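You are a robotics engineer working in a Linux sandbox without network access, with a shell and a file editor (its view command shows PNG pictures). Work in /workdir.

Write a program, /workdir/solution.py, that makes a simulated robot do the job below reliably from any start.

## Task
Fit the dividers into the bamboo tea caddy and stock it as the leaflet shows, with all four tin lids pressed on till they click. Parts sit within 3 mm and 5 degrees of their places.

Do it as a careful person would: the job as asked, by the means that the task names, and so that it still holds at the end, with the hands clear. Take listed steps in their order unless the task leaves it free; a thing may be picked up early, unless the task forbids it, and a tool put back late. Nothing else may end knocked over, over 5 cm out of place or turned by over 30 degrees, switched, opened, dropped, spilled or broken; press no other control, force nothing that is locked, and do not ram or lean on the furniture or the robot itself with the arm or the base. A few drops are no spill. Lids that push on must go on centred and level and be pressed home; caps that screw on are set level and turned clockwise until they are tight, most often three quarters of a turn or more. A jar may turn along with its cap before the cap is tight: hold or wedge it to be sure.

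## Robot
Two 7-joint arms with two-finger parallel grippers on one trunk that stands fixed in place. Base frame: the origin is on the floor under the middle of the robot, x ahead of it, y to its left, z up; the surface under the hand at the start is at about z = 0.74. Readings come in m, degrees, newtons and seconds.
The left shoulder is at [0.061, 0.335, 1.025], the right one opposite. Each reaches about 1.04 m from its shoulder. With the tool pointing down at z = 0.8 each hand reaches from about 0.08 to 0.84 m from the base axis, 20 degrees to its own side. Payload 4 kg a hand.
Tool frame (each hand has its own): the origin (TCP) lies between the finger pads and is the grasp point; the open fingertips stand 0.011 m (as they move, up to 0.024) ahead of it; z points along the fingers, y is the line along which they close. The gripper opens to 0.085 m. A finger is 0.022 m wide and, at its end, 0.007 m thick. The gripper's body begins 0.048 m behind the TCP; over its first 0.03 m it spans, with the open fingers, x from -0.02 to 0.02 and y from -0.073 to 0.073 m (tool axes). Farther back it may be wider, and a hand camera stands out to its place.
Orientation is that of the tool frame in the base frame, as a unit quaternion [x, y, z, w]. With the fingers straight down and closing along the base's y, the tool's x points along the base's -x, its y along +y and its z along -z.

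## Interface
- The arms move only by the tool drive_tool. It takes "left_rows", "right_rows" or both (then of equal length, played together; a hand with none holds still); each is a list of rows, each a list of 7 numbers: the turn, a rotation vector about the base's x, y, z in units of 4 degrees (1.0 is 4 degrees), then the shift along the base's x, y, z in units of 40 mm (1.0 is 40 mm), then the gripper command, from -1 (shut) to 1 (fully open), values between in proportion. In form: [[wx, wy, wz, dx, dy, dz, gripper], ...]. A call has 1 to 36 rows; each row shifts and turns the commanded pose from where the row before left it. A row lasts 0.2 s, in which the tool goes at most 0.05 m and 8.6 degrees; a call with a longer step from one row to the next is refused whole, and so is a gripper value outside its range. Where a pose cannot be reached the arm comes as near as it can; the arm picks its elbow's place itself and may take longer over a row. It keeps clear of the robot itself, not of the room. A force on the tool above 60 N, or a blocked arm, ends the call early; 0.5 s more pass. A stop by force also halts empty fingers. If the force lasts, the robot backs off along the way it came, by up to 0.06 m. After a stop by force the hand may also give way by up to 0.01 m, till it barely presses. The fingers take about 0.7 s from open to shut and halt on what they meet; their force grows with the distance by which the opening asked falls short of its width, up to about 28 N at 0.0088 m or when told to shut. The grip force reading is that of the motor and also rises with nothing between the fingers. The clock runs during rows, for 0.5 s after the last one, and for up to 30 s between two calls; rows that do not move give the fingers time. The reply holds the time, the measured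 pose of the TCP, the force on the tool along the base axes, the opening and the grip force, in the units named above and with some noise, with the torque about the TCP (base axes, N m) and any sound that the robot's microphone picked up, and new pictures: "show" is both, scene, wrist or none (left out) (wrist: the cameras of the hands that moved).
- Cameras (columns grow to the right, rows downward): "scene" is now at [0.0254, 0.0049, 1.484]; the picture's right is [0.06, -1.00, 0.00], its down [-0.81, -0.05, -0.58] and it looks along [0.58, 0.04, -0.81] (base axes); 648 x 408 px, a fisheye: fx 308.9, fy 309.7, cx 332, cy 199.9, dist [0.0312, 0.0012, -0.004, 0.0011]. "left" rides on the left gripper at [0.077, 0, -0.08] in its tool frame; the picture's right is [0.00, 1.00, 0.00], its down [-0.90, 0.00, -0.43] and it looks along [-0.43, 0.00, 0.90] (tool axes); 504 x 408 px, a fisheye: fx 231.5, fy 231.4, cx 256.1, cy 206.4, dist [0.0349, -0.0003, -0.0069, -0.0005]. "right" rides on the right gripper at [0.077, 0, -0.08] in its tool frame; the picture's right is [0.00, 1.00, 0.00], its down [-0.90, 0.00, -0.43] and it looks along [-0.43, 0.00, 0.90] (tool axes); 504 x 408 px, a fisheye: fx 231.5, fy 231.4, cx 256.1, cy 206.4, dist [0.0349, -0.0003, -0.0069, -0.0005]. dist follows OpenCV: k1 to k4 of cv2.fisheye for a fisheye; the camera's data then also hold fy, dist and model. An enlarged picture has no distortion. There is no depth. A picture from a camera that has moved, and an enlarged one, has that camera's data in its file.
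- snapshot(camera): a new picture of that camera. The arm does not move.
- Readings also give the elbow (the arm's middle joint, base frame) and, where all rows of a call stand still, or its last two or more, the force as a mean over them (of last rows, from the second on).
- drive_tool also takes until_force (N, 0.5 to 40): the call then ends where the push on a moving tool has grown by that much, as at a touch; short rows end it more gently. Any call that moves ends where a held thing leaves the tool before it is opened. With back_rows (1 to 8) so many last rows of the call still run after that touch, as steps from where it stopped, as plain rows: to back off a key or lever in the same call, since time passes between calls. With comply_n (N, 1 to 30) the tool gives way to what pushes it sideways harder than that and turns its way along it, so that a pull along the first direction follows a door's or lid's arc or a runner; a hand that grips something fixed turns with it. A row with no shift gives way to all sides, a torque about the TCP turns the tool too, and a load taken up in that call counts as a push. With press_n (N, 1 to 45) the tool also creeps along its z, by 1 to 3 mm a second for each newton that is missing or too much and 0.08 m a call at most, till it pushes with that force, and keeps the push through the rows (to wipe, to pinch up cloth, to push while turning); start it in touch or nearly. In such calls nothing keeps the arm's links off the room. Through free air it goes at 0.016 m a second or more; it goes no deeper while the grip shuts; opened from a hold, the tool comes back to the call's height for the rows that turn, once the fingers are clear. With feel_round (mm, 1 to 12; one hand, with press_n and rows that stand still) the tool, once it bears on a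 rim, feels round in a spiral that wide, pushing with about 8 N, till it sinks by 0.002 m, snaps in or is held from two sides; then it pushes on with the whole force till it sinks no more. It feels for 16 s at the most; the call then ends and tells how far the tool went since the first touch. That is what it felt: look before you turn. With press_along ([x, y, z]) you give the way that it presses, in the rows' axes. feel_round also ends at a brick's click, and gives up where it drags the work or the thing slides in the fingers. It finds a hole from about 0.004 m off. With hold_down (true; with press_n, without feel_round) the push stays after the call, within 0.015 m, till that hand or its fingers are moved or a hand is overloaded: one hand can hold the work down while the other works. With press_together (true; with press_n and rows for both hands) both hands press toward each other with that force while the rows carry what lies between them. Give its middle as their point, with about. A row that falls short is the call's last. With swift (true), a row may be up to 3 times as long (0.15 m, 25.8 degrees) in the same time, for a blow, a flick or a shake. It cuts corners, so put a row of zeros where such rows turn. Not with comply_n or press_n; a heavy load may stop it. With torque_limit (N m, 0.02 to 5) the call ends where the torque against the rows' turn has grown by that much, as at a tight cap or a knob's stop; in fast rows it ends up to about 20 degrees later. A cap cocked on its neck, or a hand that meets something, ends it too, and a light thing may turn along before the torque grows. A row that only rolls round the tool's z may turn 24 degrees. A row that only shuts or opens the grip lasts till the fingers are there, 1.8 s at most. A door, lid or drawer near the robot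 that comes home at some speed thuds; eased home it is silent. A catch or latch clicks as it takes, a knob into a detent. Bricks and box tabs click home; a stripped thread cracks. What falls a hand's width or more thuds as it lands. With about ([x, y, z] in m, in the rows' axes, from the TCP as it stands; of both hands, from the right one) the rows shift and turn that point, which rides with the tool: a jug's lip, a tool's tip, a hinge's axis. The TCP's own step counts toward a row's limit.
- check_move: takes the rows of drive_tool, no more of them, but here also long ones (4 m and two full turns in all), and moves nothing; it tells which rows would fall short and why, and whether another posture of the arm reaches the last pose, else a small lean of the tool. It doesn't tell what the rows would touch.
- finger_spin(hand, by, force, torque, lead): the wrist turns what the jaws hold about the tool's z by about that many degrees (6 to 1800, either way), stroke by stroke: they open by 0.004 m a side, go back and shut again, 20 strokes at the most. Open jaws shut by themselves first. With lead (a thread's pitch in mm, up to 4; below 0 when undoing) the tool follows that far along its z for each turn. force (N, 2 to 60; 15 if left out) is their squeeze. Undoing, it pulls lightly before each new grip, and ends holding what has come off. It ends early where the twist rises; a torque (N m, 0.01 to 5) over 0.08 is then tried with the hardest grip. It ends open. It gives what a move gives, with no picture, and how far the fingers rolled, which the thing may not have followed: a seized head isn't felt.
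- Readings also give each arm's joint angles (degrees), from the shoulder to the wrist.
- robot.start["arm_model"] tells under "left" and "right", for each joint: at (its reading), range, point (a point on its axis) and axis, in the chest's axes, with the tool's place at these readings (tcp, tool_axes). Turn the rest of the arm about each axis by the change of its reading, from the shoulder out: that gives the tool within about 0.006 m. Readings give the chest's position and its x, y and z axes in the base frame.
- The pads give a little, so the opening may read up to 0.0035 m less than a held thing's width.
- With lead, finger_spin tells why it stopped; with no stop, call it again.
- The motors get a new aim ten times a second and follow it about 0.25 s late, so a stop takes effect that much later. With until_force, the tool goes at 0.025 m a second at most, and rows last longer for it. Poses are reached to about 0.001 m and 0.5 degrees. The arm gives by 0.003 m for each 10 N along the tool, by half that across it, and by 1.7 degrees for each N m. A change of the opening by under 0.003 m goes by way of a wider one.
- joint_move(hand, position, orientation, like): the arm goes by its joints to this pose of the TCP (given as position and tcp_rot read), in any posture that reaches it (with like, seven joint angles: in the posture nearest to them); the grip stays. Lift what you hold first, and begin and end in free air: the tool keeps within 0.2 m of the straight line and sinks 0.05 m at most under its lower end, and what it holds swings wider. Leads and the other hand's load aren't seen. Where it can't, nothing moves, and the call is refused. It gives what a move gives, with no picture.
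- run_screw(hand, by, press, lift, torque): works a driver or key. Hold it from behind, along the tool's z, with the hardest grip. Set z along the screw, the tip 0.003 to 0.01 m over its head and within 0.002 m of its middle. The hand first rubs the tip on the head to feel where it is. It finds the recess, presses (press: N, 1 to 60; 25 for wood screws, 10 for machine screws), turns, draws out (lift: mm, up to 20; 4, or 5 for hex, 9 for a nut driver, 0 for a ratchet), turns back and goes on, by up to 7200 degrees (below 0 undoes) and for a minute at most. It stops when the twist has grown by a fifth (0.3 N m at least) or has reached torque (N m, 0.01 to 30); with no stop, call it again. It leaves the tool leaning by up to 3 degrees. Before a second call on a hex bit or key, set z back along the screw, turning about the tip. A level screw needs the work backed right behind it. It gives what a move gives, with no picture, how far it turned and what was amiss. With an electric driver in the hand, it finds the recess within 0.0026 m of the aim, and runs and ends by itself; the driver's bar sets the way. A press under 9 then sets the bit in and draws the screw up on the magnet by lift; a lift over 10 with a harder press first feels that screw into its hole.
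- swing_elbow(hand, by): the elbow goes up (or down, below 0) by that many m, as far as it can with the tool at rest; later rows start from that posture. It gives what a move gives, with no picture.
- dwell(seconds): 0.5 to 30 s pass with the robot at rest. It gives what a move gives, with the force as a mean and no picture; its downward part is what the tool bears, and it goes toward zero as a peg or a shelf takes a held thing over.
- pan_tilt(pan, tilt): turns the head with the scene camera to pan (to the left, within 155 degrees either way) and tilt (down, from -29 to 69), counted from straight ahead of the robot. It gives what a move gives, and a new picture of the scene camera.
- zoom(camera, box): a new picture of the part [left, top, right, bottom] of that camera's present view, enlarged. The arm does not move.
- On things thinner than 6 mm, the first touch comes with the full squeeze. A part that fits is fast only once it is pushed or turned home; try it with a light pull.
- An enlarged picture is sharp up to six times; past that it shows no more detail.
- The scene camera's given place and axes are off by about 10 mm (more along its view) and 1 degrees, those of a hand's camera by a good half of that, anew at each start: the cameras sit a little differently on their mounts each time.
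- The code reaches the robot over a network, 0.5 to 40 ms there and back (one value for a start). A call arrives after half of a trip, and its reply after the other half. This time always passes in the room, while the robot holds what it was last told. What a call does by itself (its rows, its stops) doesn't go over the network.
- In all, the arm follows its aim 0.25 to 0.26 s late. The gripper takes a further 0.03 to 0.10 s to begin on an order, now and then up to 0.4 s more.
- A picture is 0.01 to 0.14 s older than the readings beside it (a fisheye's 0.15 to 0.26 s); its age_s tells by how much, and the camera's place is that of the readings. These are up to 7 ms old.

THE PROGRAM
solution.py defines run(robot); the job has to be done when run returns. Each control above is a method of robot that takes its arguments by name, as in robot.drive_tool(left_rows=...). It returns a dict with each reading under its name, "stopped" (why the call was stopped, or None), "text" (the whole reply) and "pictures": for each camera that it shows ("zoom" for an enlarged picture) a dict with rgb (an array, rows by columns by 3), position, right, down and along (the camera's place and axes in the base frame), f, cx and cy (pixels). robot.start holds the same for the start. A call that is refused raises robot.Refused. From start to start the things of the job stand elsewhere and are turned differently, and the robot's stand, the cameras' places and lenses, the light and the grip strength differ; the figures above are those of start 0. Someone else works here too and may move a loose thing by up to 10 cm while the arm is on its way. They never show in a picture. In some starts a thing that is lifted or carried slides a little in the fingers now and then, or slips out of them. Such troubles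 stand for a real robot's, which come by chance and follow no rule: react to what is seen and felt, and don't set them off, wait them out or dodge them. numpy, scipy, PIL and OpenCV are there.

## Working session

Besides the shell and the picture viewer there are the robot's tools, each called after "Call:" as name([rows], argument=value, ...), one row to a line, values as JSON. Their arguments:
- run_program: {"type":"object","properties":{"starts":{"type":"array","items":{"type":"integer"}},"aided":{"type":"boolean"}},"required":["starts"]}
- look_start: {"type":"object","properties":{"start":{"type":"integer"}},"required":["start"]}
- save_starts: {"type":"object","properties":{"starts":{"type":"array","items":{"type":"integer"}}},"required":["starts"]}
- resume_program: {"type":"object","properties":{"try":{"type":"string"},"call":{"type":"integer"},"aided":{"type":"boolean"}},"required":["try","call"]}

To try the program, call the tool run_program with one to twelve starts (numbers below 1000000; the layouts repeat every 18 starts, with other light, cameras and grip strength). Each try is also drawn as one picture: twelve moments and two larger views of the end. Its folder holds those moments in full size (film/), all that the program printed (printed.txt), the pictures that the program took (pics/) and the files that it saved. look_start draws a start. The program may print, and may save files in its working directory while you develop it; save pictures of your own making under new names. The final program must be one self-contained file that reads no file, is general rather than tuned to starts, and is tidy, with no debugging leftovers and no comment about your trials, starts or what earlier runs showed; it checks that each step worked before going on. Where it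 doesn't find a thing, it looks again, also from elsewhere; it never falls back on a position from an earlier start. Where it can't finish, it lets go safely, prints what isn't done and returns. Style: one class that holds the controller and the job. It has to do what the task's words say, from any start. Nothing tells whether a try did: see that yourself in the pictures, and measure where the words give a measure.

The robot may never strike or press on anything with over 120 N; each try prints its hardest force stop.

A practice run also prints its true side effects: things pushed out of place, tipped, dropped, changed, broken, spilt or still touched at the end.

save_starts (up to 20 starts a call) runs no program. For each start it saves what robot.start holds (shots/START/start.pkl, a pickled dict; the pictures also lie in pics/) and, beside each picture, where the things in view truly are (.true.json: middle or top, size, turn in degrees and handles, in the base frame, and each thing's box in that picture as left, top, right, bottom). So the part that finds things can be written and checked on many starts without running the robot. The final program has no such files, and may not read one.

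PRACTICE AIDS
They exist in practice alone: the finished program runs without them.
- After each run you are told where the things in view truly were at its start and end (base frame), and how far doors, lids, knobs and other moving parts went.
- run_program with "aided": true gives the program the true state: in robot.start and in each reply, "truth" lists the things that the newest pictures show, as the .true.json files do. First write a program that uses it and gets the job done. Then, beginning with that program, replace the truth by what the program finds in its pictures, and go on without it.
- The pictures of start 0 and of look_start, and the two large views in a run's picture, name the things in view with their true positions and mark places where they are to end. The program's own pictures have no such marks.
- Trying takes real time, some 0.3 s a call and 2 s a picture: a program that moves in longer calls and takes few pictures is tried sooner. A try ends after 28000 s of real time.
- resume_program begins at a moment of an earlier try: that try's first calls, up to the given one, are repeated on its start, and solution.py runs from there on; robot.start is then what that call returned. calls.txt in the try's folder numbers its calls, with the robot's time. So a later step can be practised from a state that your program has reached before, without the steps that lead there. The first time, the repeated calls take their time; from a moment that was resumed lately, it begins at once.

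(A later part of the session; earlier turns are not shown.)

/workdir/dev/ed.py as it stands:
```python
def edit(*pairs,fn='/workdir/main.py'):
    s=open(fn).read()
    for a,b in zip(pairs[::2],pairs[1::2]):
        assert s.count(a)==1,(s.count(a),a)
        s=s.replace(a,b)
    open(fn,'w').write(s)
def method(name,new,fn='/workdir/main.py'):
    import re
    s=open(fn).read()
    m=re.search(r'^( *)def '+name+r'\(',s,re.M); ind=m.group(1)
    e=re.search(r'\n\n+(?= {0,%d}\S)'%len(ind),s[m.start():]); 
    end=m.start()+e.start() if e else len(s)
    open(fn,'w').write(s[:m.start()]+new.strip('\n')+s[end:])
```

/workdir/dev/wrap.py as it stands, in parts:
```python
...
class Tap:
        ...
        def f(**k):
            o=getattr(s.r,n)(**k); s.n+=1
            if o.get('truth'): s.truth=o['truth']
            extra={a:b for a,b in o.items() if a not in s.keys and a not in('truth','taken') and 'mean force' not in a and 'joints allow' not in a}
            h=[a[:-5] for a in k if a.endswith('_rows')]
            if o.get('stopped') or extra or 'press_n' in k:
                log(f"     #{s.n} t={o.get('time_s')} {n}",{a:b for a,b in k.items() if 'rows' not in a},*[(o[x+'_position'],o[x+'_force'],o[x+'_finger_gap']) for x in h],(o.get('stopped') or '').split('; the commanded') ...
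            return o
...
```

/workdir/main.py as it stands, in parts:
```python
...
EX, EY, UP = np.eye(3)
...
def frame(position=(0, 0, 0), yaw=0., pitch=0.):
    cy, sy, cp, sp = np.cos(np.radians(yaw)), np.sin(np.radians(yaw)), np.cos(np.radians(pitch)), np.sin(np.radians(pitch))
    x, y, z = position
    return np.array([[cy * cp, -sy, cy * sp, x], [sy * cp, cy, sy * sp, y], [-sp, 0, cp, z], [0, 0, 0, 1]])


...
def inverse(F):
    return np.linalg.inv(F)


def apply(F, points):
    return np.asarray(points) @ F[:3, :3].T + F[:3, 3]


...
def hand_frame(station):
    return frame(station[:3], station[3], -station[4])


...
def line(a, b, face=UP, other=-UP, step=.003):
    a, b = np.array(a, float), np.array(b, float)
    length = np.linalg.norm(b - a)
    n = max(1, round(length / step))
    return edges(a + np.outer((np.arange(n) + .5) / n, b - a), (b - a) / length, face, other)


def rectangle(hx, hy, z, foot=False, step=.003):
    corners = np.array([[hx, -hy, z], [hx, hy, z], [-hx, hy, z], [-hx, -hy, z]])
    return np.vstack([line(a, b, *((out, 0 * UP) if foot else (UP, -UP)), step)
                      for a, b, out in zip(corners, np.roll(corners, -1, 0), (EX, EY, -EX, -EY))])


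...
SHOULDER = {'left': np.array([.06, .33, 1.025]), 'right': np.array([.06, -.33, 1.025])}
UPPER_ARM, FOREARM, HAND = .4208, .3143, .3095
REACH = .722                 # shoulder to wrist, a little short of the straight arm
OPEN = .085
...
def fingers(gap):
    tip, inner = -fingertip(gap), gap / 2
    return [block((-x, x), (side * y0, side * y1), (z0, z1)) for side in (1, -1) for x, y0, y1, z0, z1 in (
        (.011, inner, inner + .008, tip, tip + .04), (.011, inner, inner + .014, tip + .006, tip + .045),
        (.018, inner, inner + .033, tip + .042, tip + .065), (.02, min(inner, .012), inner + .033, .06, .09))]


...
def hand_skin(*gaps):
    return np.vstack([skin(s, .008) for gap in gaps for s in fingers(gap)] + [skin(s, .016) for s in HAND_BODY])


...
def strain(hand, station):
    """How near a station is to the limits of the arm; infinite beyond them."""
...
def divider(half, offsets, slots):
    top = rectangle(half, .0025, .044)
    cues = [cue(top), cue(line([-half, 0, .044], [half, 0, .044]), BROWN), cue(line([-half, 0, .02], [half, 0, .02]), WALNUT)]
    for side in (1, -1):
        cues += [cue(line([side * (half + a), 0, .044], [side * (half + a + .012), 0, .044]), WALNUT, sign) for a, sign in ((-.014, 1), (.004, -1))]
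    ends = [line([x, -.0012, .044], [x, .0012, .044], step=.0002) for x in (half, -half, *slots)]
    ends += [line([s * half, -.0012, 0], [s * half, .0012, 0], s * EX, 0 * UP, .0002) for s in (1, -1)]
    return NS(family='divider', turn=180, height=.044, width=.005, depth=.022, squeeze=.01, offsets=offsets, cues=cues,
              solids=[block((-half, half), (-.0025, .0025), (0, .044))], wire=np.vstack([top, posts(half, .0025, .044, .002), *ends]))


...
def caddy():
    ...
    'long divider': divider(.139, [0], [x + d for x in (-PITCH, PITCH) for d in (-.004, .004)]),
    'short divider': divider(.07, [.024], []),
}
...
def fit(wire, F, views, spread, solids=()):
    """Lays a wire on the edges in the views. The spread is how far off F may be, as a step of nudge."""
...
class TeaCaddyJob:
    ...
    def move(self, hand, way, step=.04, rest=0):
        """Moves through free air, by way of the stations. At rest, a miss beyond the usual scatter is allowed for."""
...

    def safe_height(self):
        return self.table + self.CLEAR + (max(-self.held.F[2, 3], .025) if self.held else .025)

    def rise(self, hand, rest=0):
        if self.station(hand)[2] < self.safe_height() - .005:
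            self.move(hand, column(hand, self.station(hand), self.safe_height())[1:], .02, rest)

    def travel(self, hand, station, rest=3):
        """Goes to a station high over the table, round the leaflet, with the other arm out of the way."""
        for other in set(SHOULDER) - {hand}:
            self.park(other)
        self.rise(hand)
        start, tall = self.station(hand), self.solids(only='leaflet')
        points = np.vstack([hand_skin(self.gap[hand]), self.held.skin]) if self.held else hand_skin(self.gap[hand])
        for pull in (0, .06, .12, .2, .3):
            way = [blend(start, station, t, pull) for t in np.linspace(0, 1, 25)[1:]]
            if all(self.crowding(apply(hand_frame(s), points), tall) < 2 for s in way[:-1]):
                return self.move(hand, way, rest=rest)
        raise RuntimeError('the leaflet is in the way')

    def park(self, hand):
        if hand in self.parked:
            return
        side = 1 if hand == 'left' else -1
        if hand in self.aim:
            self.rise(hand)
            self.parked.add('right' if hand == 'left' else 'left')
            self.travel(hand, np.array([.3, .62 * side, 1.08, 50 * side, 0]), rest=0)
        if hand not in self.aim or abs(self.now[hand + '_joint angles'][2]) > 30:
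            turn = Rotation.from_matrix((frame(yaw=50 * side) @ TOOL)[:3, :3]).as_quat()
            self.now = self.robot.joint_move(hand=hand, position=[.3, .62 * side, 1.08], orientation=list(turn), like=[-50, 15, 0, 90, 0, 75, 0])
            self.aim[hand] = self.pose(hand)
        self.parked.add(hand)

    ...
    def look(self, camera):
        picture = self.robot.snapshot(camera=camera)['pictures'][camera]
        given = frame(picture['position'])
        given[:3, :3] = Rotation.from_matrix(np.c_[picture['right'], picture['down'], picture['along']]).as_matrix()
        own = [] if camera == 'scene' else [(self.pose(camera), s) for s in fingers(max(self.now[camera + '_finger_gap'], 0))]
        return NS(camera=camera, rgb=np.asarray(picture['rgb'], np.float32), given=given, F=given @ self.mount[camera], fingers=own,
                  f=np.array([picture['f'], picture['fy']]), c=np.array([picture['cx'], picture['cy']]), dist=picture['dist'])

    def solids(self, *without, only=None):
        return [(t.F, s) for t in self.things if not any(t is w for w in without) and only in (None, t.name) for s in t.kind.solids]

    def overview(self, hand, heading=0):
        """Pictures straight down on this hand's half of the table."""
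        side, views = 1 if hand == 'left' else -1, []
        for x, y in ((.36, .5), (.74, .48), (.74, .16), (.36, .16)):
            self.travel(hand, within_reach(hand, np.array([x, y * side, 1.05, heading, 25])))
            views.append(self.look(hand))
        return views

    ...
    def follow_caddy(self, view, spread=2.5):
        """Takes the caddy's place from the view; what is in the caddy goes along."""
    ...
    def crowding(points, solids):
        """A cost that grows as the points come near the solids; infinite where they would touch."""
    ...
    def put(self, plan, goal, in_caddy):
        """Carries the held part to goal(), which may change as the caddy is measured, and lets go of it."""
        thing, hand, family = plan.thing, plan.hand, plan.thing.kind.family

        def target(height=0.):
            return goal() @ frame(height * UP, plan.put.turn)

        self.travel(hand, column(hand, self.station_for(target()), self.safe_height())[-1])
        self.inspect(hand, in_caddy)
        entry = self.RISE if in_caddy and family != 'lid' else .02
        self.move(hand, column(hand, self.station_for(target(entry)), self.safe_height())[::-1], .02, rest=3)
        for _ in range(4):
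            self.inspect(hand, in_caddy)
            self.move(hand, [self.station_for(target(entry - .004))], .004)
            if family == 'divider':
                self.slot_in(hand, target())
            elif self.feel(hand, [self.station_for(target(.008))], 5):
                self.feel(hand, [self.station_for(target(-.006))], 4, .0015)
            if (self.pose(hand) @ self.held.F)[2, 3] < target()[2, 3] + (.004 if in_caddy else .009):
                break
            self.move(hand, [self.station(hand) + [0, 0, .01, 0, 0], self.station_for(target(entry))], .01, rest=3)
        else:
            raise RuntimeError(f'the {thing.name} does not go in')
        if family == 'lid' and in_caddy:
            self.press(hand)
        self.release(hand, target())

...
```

View /workdir/tmp/a.png

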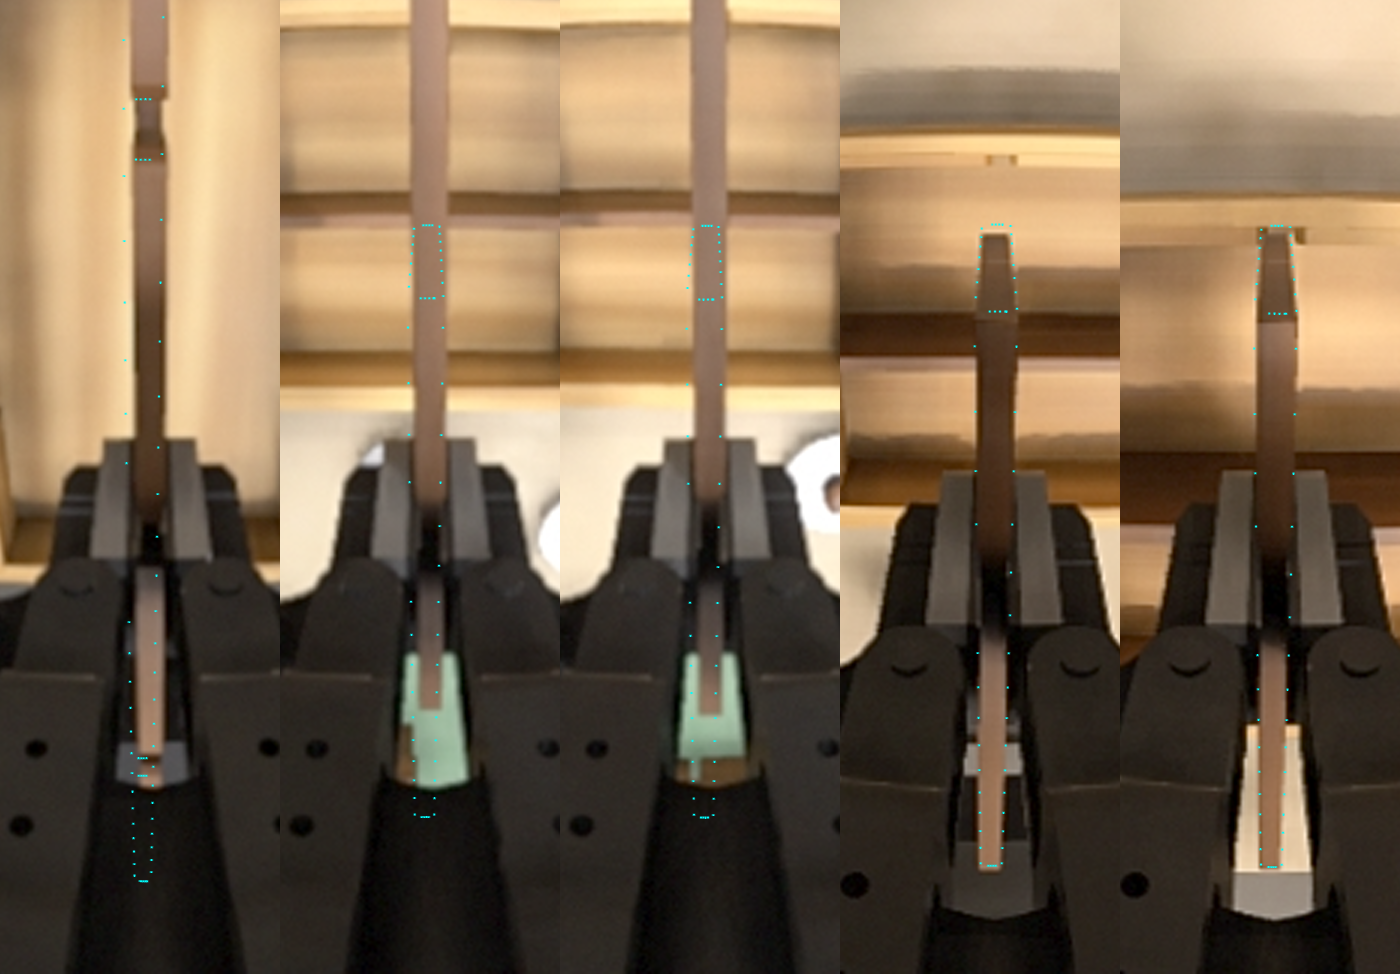

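```bash
cd /workdir && python3 - <<'EOF'
import sys; sys.path.insert(0,'dev')
from ed import *
edit("(.02, min(inner, .012), inner + .033, .06, .09))]","(.02, 0, inner + .033, .049, .09))]",
"[.024], []","[.024, -.024], []",
"""    ends += [line([s * half, -.0012, 0], [s * half, .0012, 0], s * EX, 0 * UP, .0002) for s in (1, -1)]
""","",
"step=.0002) for x in (half, -half, *slots)]","step=.0004) for x in (half, -half, *slots)]",
"wire=np.vstack([top, posts(half, .0025, .044, .002), *ends]))","\n              wire=np.vstack([top, rectangle(half, .0025, 0, True), posts(half, .0025, .044, .0015), *ends]))",
"(0, .044))], \n","(0, .044))],\n",
"""    def travel(self, hand, station, rest=3):
        \"\"\"Goes to a station high over the table, round the leaflet, with the other arm out of the way.\"\"\"
        for other in set(SHOULDER) - {hand}:
            self.park(other)
""","""    def travel(self, hand, station, alone=True):
        \"\"\"Goes to a station high over the table, round the leaflet; if alone, the other arm is parked first.\"\"\"
        if alone:
            self.park(OTHER[hand])
""",
"return self.move(hand, way, rest=rest)","return self.move(hand, way, rest=3)",
"""            self.rise(hand)
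            self.parked.add('right' if hand == 'left' else 'left')
            self.travel(hand, np.array([.3, .62 * side, 1.08, 50 * side, 0]), rest=0)
""","""            self.travel(hand, np.array([.3, .62 * side, 1.08, 50 * side, 0]), alone=False)
""",
"UPPER_ARM, FOREARM, HAND =","OTHER, SIDE = {'left': 'right', 'right': 'left'}, {'left': 1, 'right': -1}\nUPPER_ARM, FOREARM, HAND =",
"        side = 1 if hand == 'left' else -1\n        if hand in self.aim","        side = SIDE[hand]\n        if hand in self.aim",
"side, views = 1 if hand == 'left' else -1, []","side, views = SIDE[hand], []",
"""        self.inspect(hand, in_caddy)
        entry =""","""        if family == 'divider':
            self.watch(OTHER[hand], target())
        self.inspect(hand, in_caddy)
        entry =""",
"if self.held else hand_skin(self.gap[hand])","if self.holds(hand) else hand_skin(self.gap[hand])",
"""    def safe_height(self):
        return self.table + self.CLEAR + (max(-self.held.F[2, 3], .025) if self.held else .025)
""","""    def holds(self, hand):
        return self.held is not None and self.held.hand == hand

    def safe_height(self, hand):
        return self.table + self.CLEAR + (max(-self.held.F[2, 3], .025) if self.holds(hand) else .025)
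""")
s=open('main.py').read().replace('safe_height()','safe_height(hand)'); open('main.py','w').write(s)
method('inspect','''
    def watch(self, hand, F):
        """Posts the free hand beside the caddy, where it sees the face of a divider at F."""
        posts = []
        for angle in SIDE[hand] * np.arange(70, 151, 10):
            out = frame(yaw=angle)[:3, 0]
            for lean in (40, 25):
                station = np.r_[F[:2, 3] + .28 * out[:2], self.table + self.CLEAR + .04, angle - SIDE[hand] * 180, lean]
                near = self.crowding(apply(hand_frame(station), hand_skin(OPEN)), self.solids(only='leaflet'))
                posts.append((strain(hand, station) + near + 6 * (out @ F[:3, 0]) ** 2 - lean / 40, station))
        self.travel(hand, min(posts, key=lambda post: post[0])[1], alone=False)

    def inspect(self, hand, in_caddy):
        """Measures how the held part sits in the fingers and, in the same picture, where the caddy is."""
        held, pose, views = self.held, self.pose(hand), [self.look(hand)]
        thing = held.thing
        thing.F = pose @ held.F
        if in_caddy:
            self.follow_caddy(views[0])
        if thing.kind.family == 'divider':
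            side = self.look(OTHER[hand])
            side.fingers += views[0].fingers
            side.F = self.caddy.F @ inverse(fit(self.caddy.kind.wire, self.caddy.F, [side], [1.5, 1.5, .7, .1, .1, .5], self.solids(self.caddy)).F) @ side.F
            views.append(side)
        fits = [fit(thing.kind.wire, thing.F, views, [reach, .4, reach, .3, reach, .4 * bool(thing.kind.turn)]) for reach in (2, 8)]
        thing.F = max(fits, key=lambda f: f.quality).F
        held.F = inverse(pose) @ thing.F
''')
EOF
python3 -c "import main"
```

```text
(no output)
```

Call:
run_program(starts=[5,7,13], aided=true)

```text
start 5: the program ran to its end; ended at 401 s after 179 calls; force stops 0; side effects: tea coffee is still touched; picture: runs/013_start5/film.png
truly, at the start (base frame, m): bamboo tea caddy middle [0.531, -0.005, 0.762], turned -2.0 degrees; long divider middle [0.518, 0.451, 0.766], turned 1.0 degrees; short divider middle [0.519, 0.413, 0.766], turned -89.0 degrees; short divider middle [0.52, 0.375, 0.766], turned -89.0 degrees; short divider middle [0.521, 0.337, 0.766], turned -89.0 degrees; black coffee tin middle [0.385, -0.137, 0.771], turned -16.0 degrees; blue sugar tin middle [0.676, -0.148, 0.771], turned -6.0 degrees; orange cocoa tin middle [0.573, -0.139, 0.771], turned 76.0 degrees; pink whitener tin middle [0.409, -0.388, 0.775], turned 40.0 degrees; red tea packet middle [0.509, -0.354, 0.801], turned -9.0 degrees; green tea packet middle [0.749, -0.306, 0.797], turned -139.0 degrees; yellow tea packet middle [0.599, 0.269, 0.801], turned -160.0 degrees; purple tea packet middle [0.621, -0.266, 0.801], turned 85.0 degrees; stirrer pot middle [0.797, 0.312, 0.789], turned -165.0 degrees; tin lid middle [0.604, -0.489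, 0.752], turned 72.0 degrees; tin lid middle [0.408, -0.237, 0.755], turned -90.0 degrees
truly, at the end (base frame, m): bamboo tea caddy middle [0.531, -0.007, 0.762], turned -1.0 degrees; long divider middle [0.503, -0.006, 0.77], turned -1.0 degrees; short divider middle [0.433, -0.005, 0.77], turned 179.0 degrees; short divider middle [0.503, -0.007, 0.77], turned 179.0 degrees; short divider middle [0.572, -0.008, 0.77], turned 179.0 degrees; black coffee tin middle [0.3, -0.62, 1.045], turned -96.0 degrees; blue sugar tin middle [0.676, -0.148, 0.771], turned -6.0 degrees; orange cocoa tin middle [0.573, -0.139, 0.771], turned 76.0 degrees; pink whitener tin middle [0.409, -0.388, 0.775], turned 40.0 degrees; red tea packet middle [0.509, -0.354, 0.801], turned -9.0 degrees; green tea packet middle [0.749, -0.306, 0.797], turned -139.0 degrees; yellow tea packet middle [0.599, 0.269, 0.801], turned -160.0 degrees; purple tea packet middle [0.621, -0.266, 0.801], turned 85.0 degrees; stirrer pot middle [0.797, 0.312, 0.789], turned -165.0 degrees; tin lid middle [0.604, -0.489, 0.752], turned 72.0 degrees; tin lid middle [0.408, -0.237, 0.755], turned -90.0 degrees
black tin: the black tin does not go in
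Stopped: lost. Not done: black tin, blue tin, orange tin, pink tin, lid, lid, lid, lid, red packet, green packet, yellow packet, purple packet, stirrer pot

start 7: the program ran to its end; ended at 195 s after 71 calls; force stops 0; side effects: none; picture: runs/013_start7/film.png
truly, at the start (base frame, m): bamboo tea caddy middle [0.593, 0.052, 0.762], turned -91.0 degrees; long divider middle [0.575, 0.488, 0.766], turned 0.0 degrees; short divider middle [0.575, 0.45, 0.766], turned -90.0 degrees; short divider middle [0.575, 0.412, 0.766], turned -90.0 degrees; short divider middle [0.575, 0.374, 0.766], turned -90.0 degrees; black coffee tin middle [0.461, -0.216, 0.775], turned -94.0 degrees; blue sugar tin middle [0.695, -0.178, 0.775], turned 86.0 degrees; orange cocoa tin middle [0.564, -0.23, 0.775], turned -23.0 degrees; pink whitener tin middle [0.682, -0.46, 0.771], turned -1.0 degrees; red tea packet middle [0.635, -0.333, 0.801], turned -4.0 degrees; green tea packet middle [0.842, -0.333, 0.797], turned 19.0 degrees; yellow tea packet middle [0.522, 0.603, 0.797], turned -157.0 degrees; purple tea packet middle [0.838, -0.215, 0.797], turned -110.0 degrees; stirrer pot middle [0.43, 0.188, 0.789], turned -174.0 degrees; tin lid middle [0.56, -0.446, 0.752], turned 17.0 degrees; tin lid middle [0.414, -0.092, 0.752], turned 97.0 degrees
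truly, at the end (base frame, m): bamboo tea caddy middle [0.593, 0.052, 0.762], turned -91.0 degrees; long divider middle [0.594, 0.08, 0.77], turned -91.0 degrees; short divider middle [0.575, 0.45, 0.766], turned -90.0 degrees; short divider middle [0.575, 0.412, 0.766], turned -90.0 degrees; short divider middle [0.575, 0.374, 0.766], turned -90.0 degrees; black coffee tin middle [0.461, -0.216, 0.775], turned -94.0 degrees; blue sugar tin middle [0.695, -0.178, 0.775], turned 86.0 degrees; orange cocoa tin middle [0.564, -0.23, 0.775], turned -23.0 degrees; pink whitener tin middle [0.682, -0.46, 0.771], turned -1.0 degrees; red tea packet middle [0.635, -0.333, 0.801], turned -4.0 degrees; green tea packet middle [0.842, -0.333, 0.797], turned 19.0 degrees; yellow tea packet middle [0.522, 0.603, 0.797], turned -157.0 degrees; purple tea packet middle [0.838, -0.215, 0.797], turned -110.0 degrees; stirrer pot middle [0.43, 0.188, 0.789], turned -174.0 degrees; tin lid middle [0.56, -0.446, 0.752], turned 17.0 degrees; tin lid middle [0.414, -0.092, 0.752], turned 97.0 degrees
Stopped: there is no way to bring the short divider. Not done: short divider, short divider, short divider, black tin, blue tin, orange tin, pink tin, lid, lid, lid, lid, red packet, green packet, yellow packet, purple packet, stirrer pot

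start 13: the program ran to its end; ended at 207 s after 80 calls; force stops 0; side effects: none; picture: runs/013_start13/film.png
truly, at the start (base frame, m): bamboo tea caddy middle [0.568, 0.004, 0.762], turned -92.0 degrees; long divider middle [0.553, 0.463, 0.766], turned 0.0 degrees; short divider middle [0.553, 0.425, 0.766], turned -90.0 degrees; short divider middle [0.553, 0.387, 0.766], turned -90.0 degrees; short divider middle [0.553, 0.349, 0.766], turned -90.0 degrees; black coffee tin middle [0.523, -0.365, 0.775], turned -139.0 degrees; blue sugar tin middle [0.386, -0.031, 0.771], turned 69.0 degrees; orange cocoa tin middle [0.529, -0.27, 0.775], turned 21.0 degrees; pink whitener tin middle [0.721, -0.517, 0.771], turned 147.0 degrees; red tea packet middle [0.63, -0.32, 0.801], turned -90.0 degrees; green tea packet middle [0.863, -0.274, 0.797], turned 21.0 degrees; yellow tea packet middle [0.671, 0.282, 0.801], turned -90.0 degrees; purple tea packet middle [0.43, -0.315, 0.801], turned 91.0 degrees; stirrer pot middle [0.412, 0.186, 0.789], turned -93.0 degrees; tin lid middle [0.5, -0.531, 0.752], turned 31.0 degrees; tin lid middle [0.408, -0.237, 0.755], turned -90.0 degrees
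truly, at the end (base frame, m): bamboo tea caddy middle [0.568, 0.004, 0.762], turned -92.0 degrees; long divider middle [0.569, 0.032, 0.77], turned -92.0 degrees; short divider middle [0.553, 0.425, 0.766], turned -90.0 degrees; short divider middle [0.553, 0.387, 0.766], turned -90.0 degrees; short divider middle [0.549, 0.349, 0.766], turned -89.0 degrees; black coffee tin middle [0.523, -0.365, 0.775], turned -139.0 degrees; blue sugar tin middle [0.386, -0.031, 0.771], turned 69.0 degrees; orange cocoa tin middle [0.529, -0.27, 0.775], turned 21.0 degrees; pink whitener tin middle [0.721, -0.517, 0.771], turned 147.0 degrees; red tea packet middle [0.63, -0.32, 0.801], turned -90.0 degrees; green tea packet middle [0.863, -0.274, 0.797], turned 21.0 degrees; yellow tea packet middle [0.671, 0.282, 0.801], turned -90.0 degrees; purple tea packet middle [0.43, -0.315, 0.801], turned 91.0 degrees; stirrer pot middle [0.412, 0.186, 0.789], turned -93.0 degrees; tin lid middle [0.5, -0.531, 0.752], turned 31.0 degrees; tin lid middle [0.408, -0.237, 0.755], turned -90.0 degrees
short divider: the left hand was stopped on its way: stopped in row 8 (left hand): the held thing left the tool; the commanded pose is now the measured one
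Stopped: lost. Not done: short divider, short divider, short divider, black tin, blue tin, orange tin, pink tin, lid, lid, lid, lid, red packet, green packet, yellow packet, purple packet, stirrer pot
```

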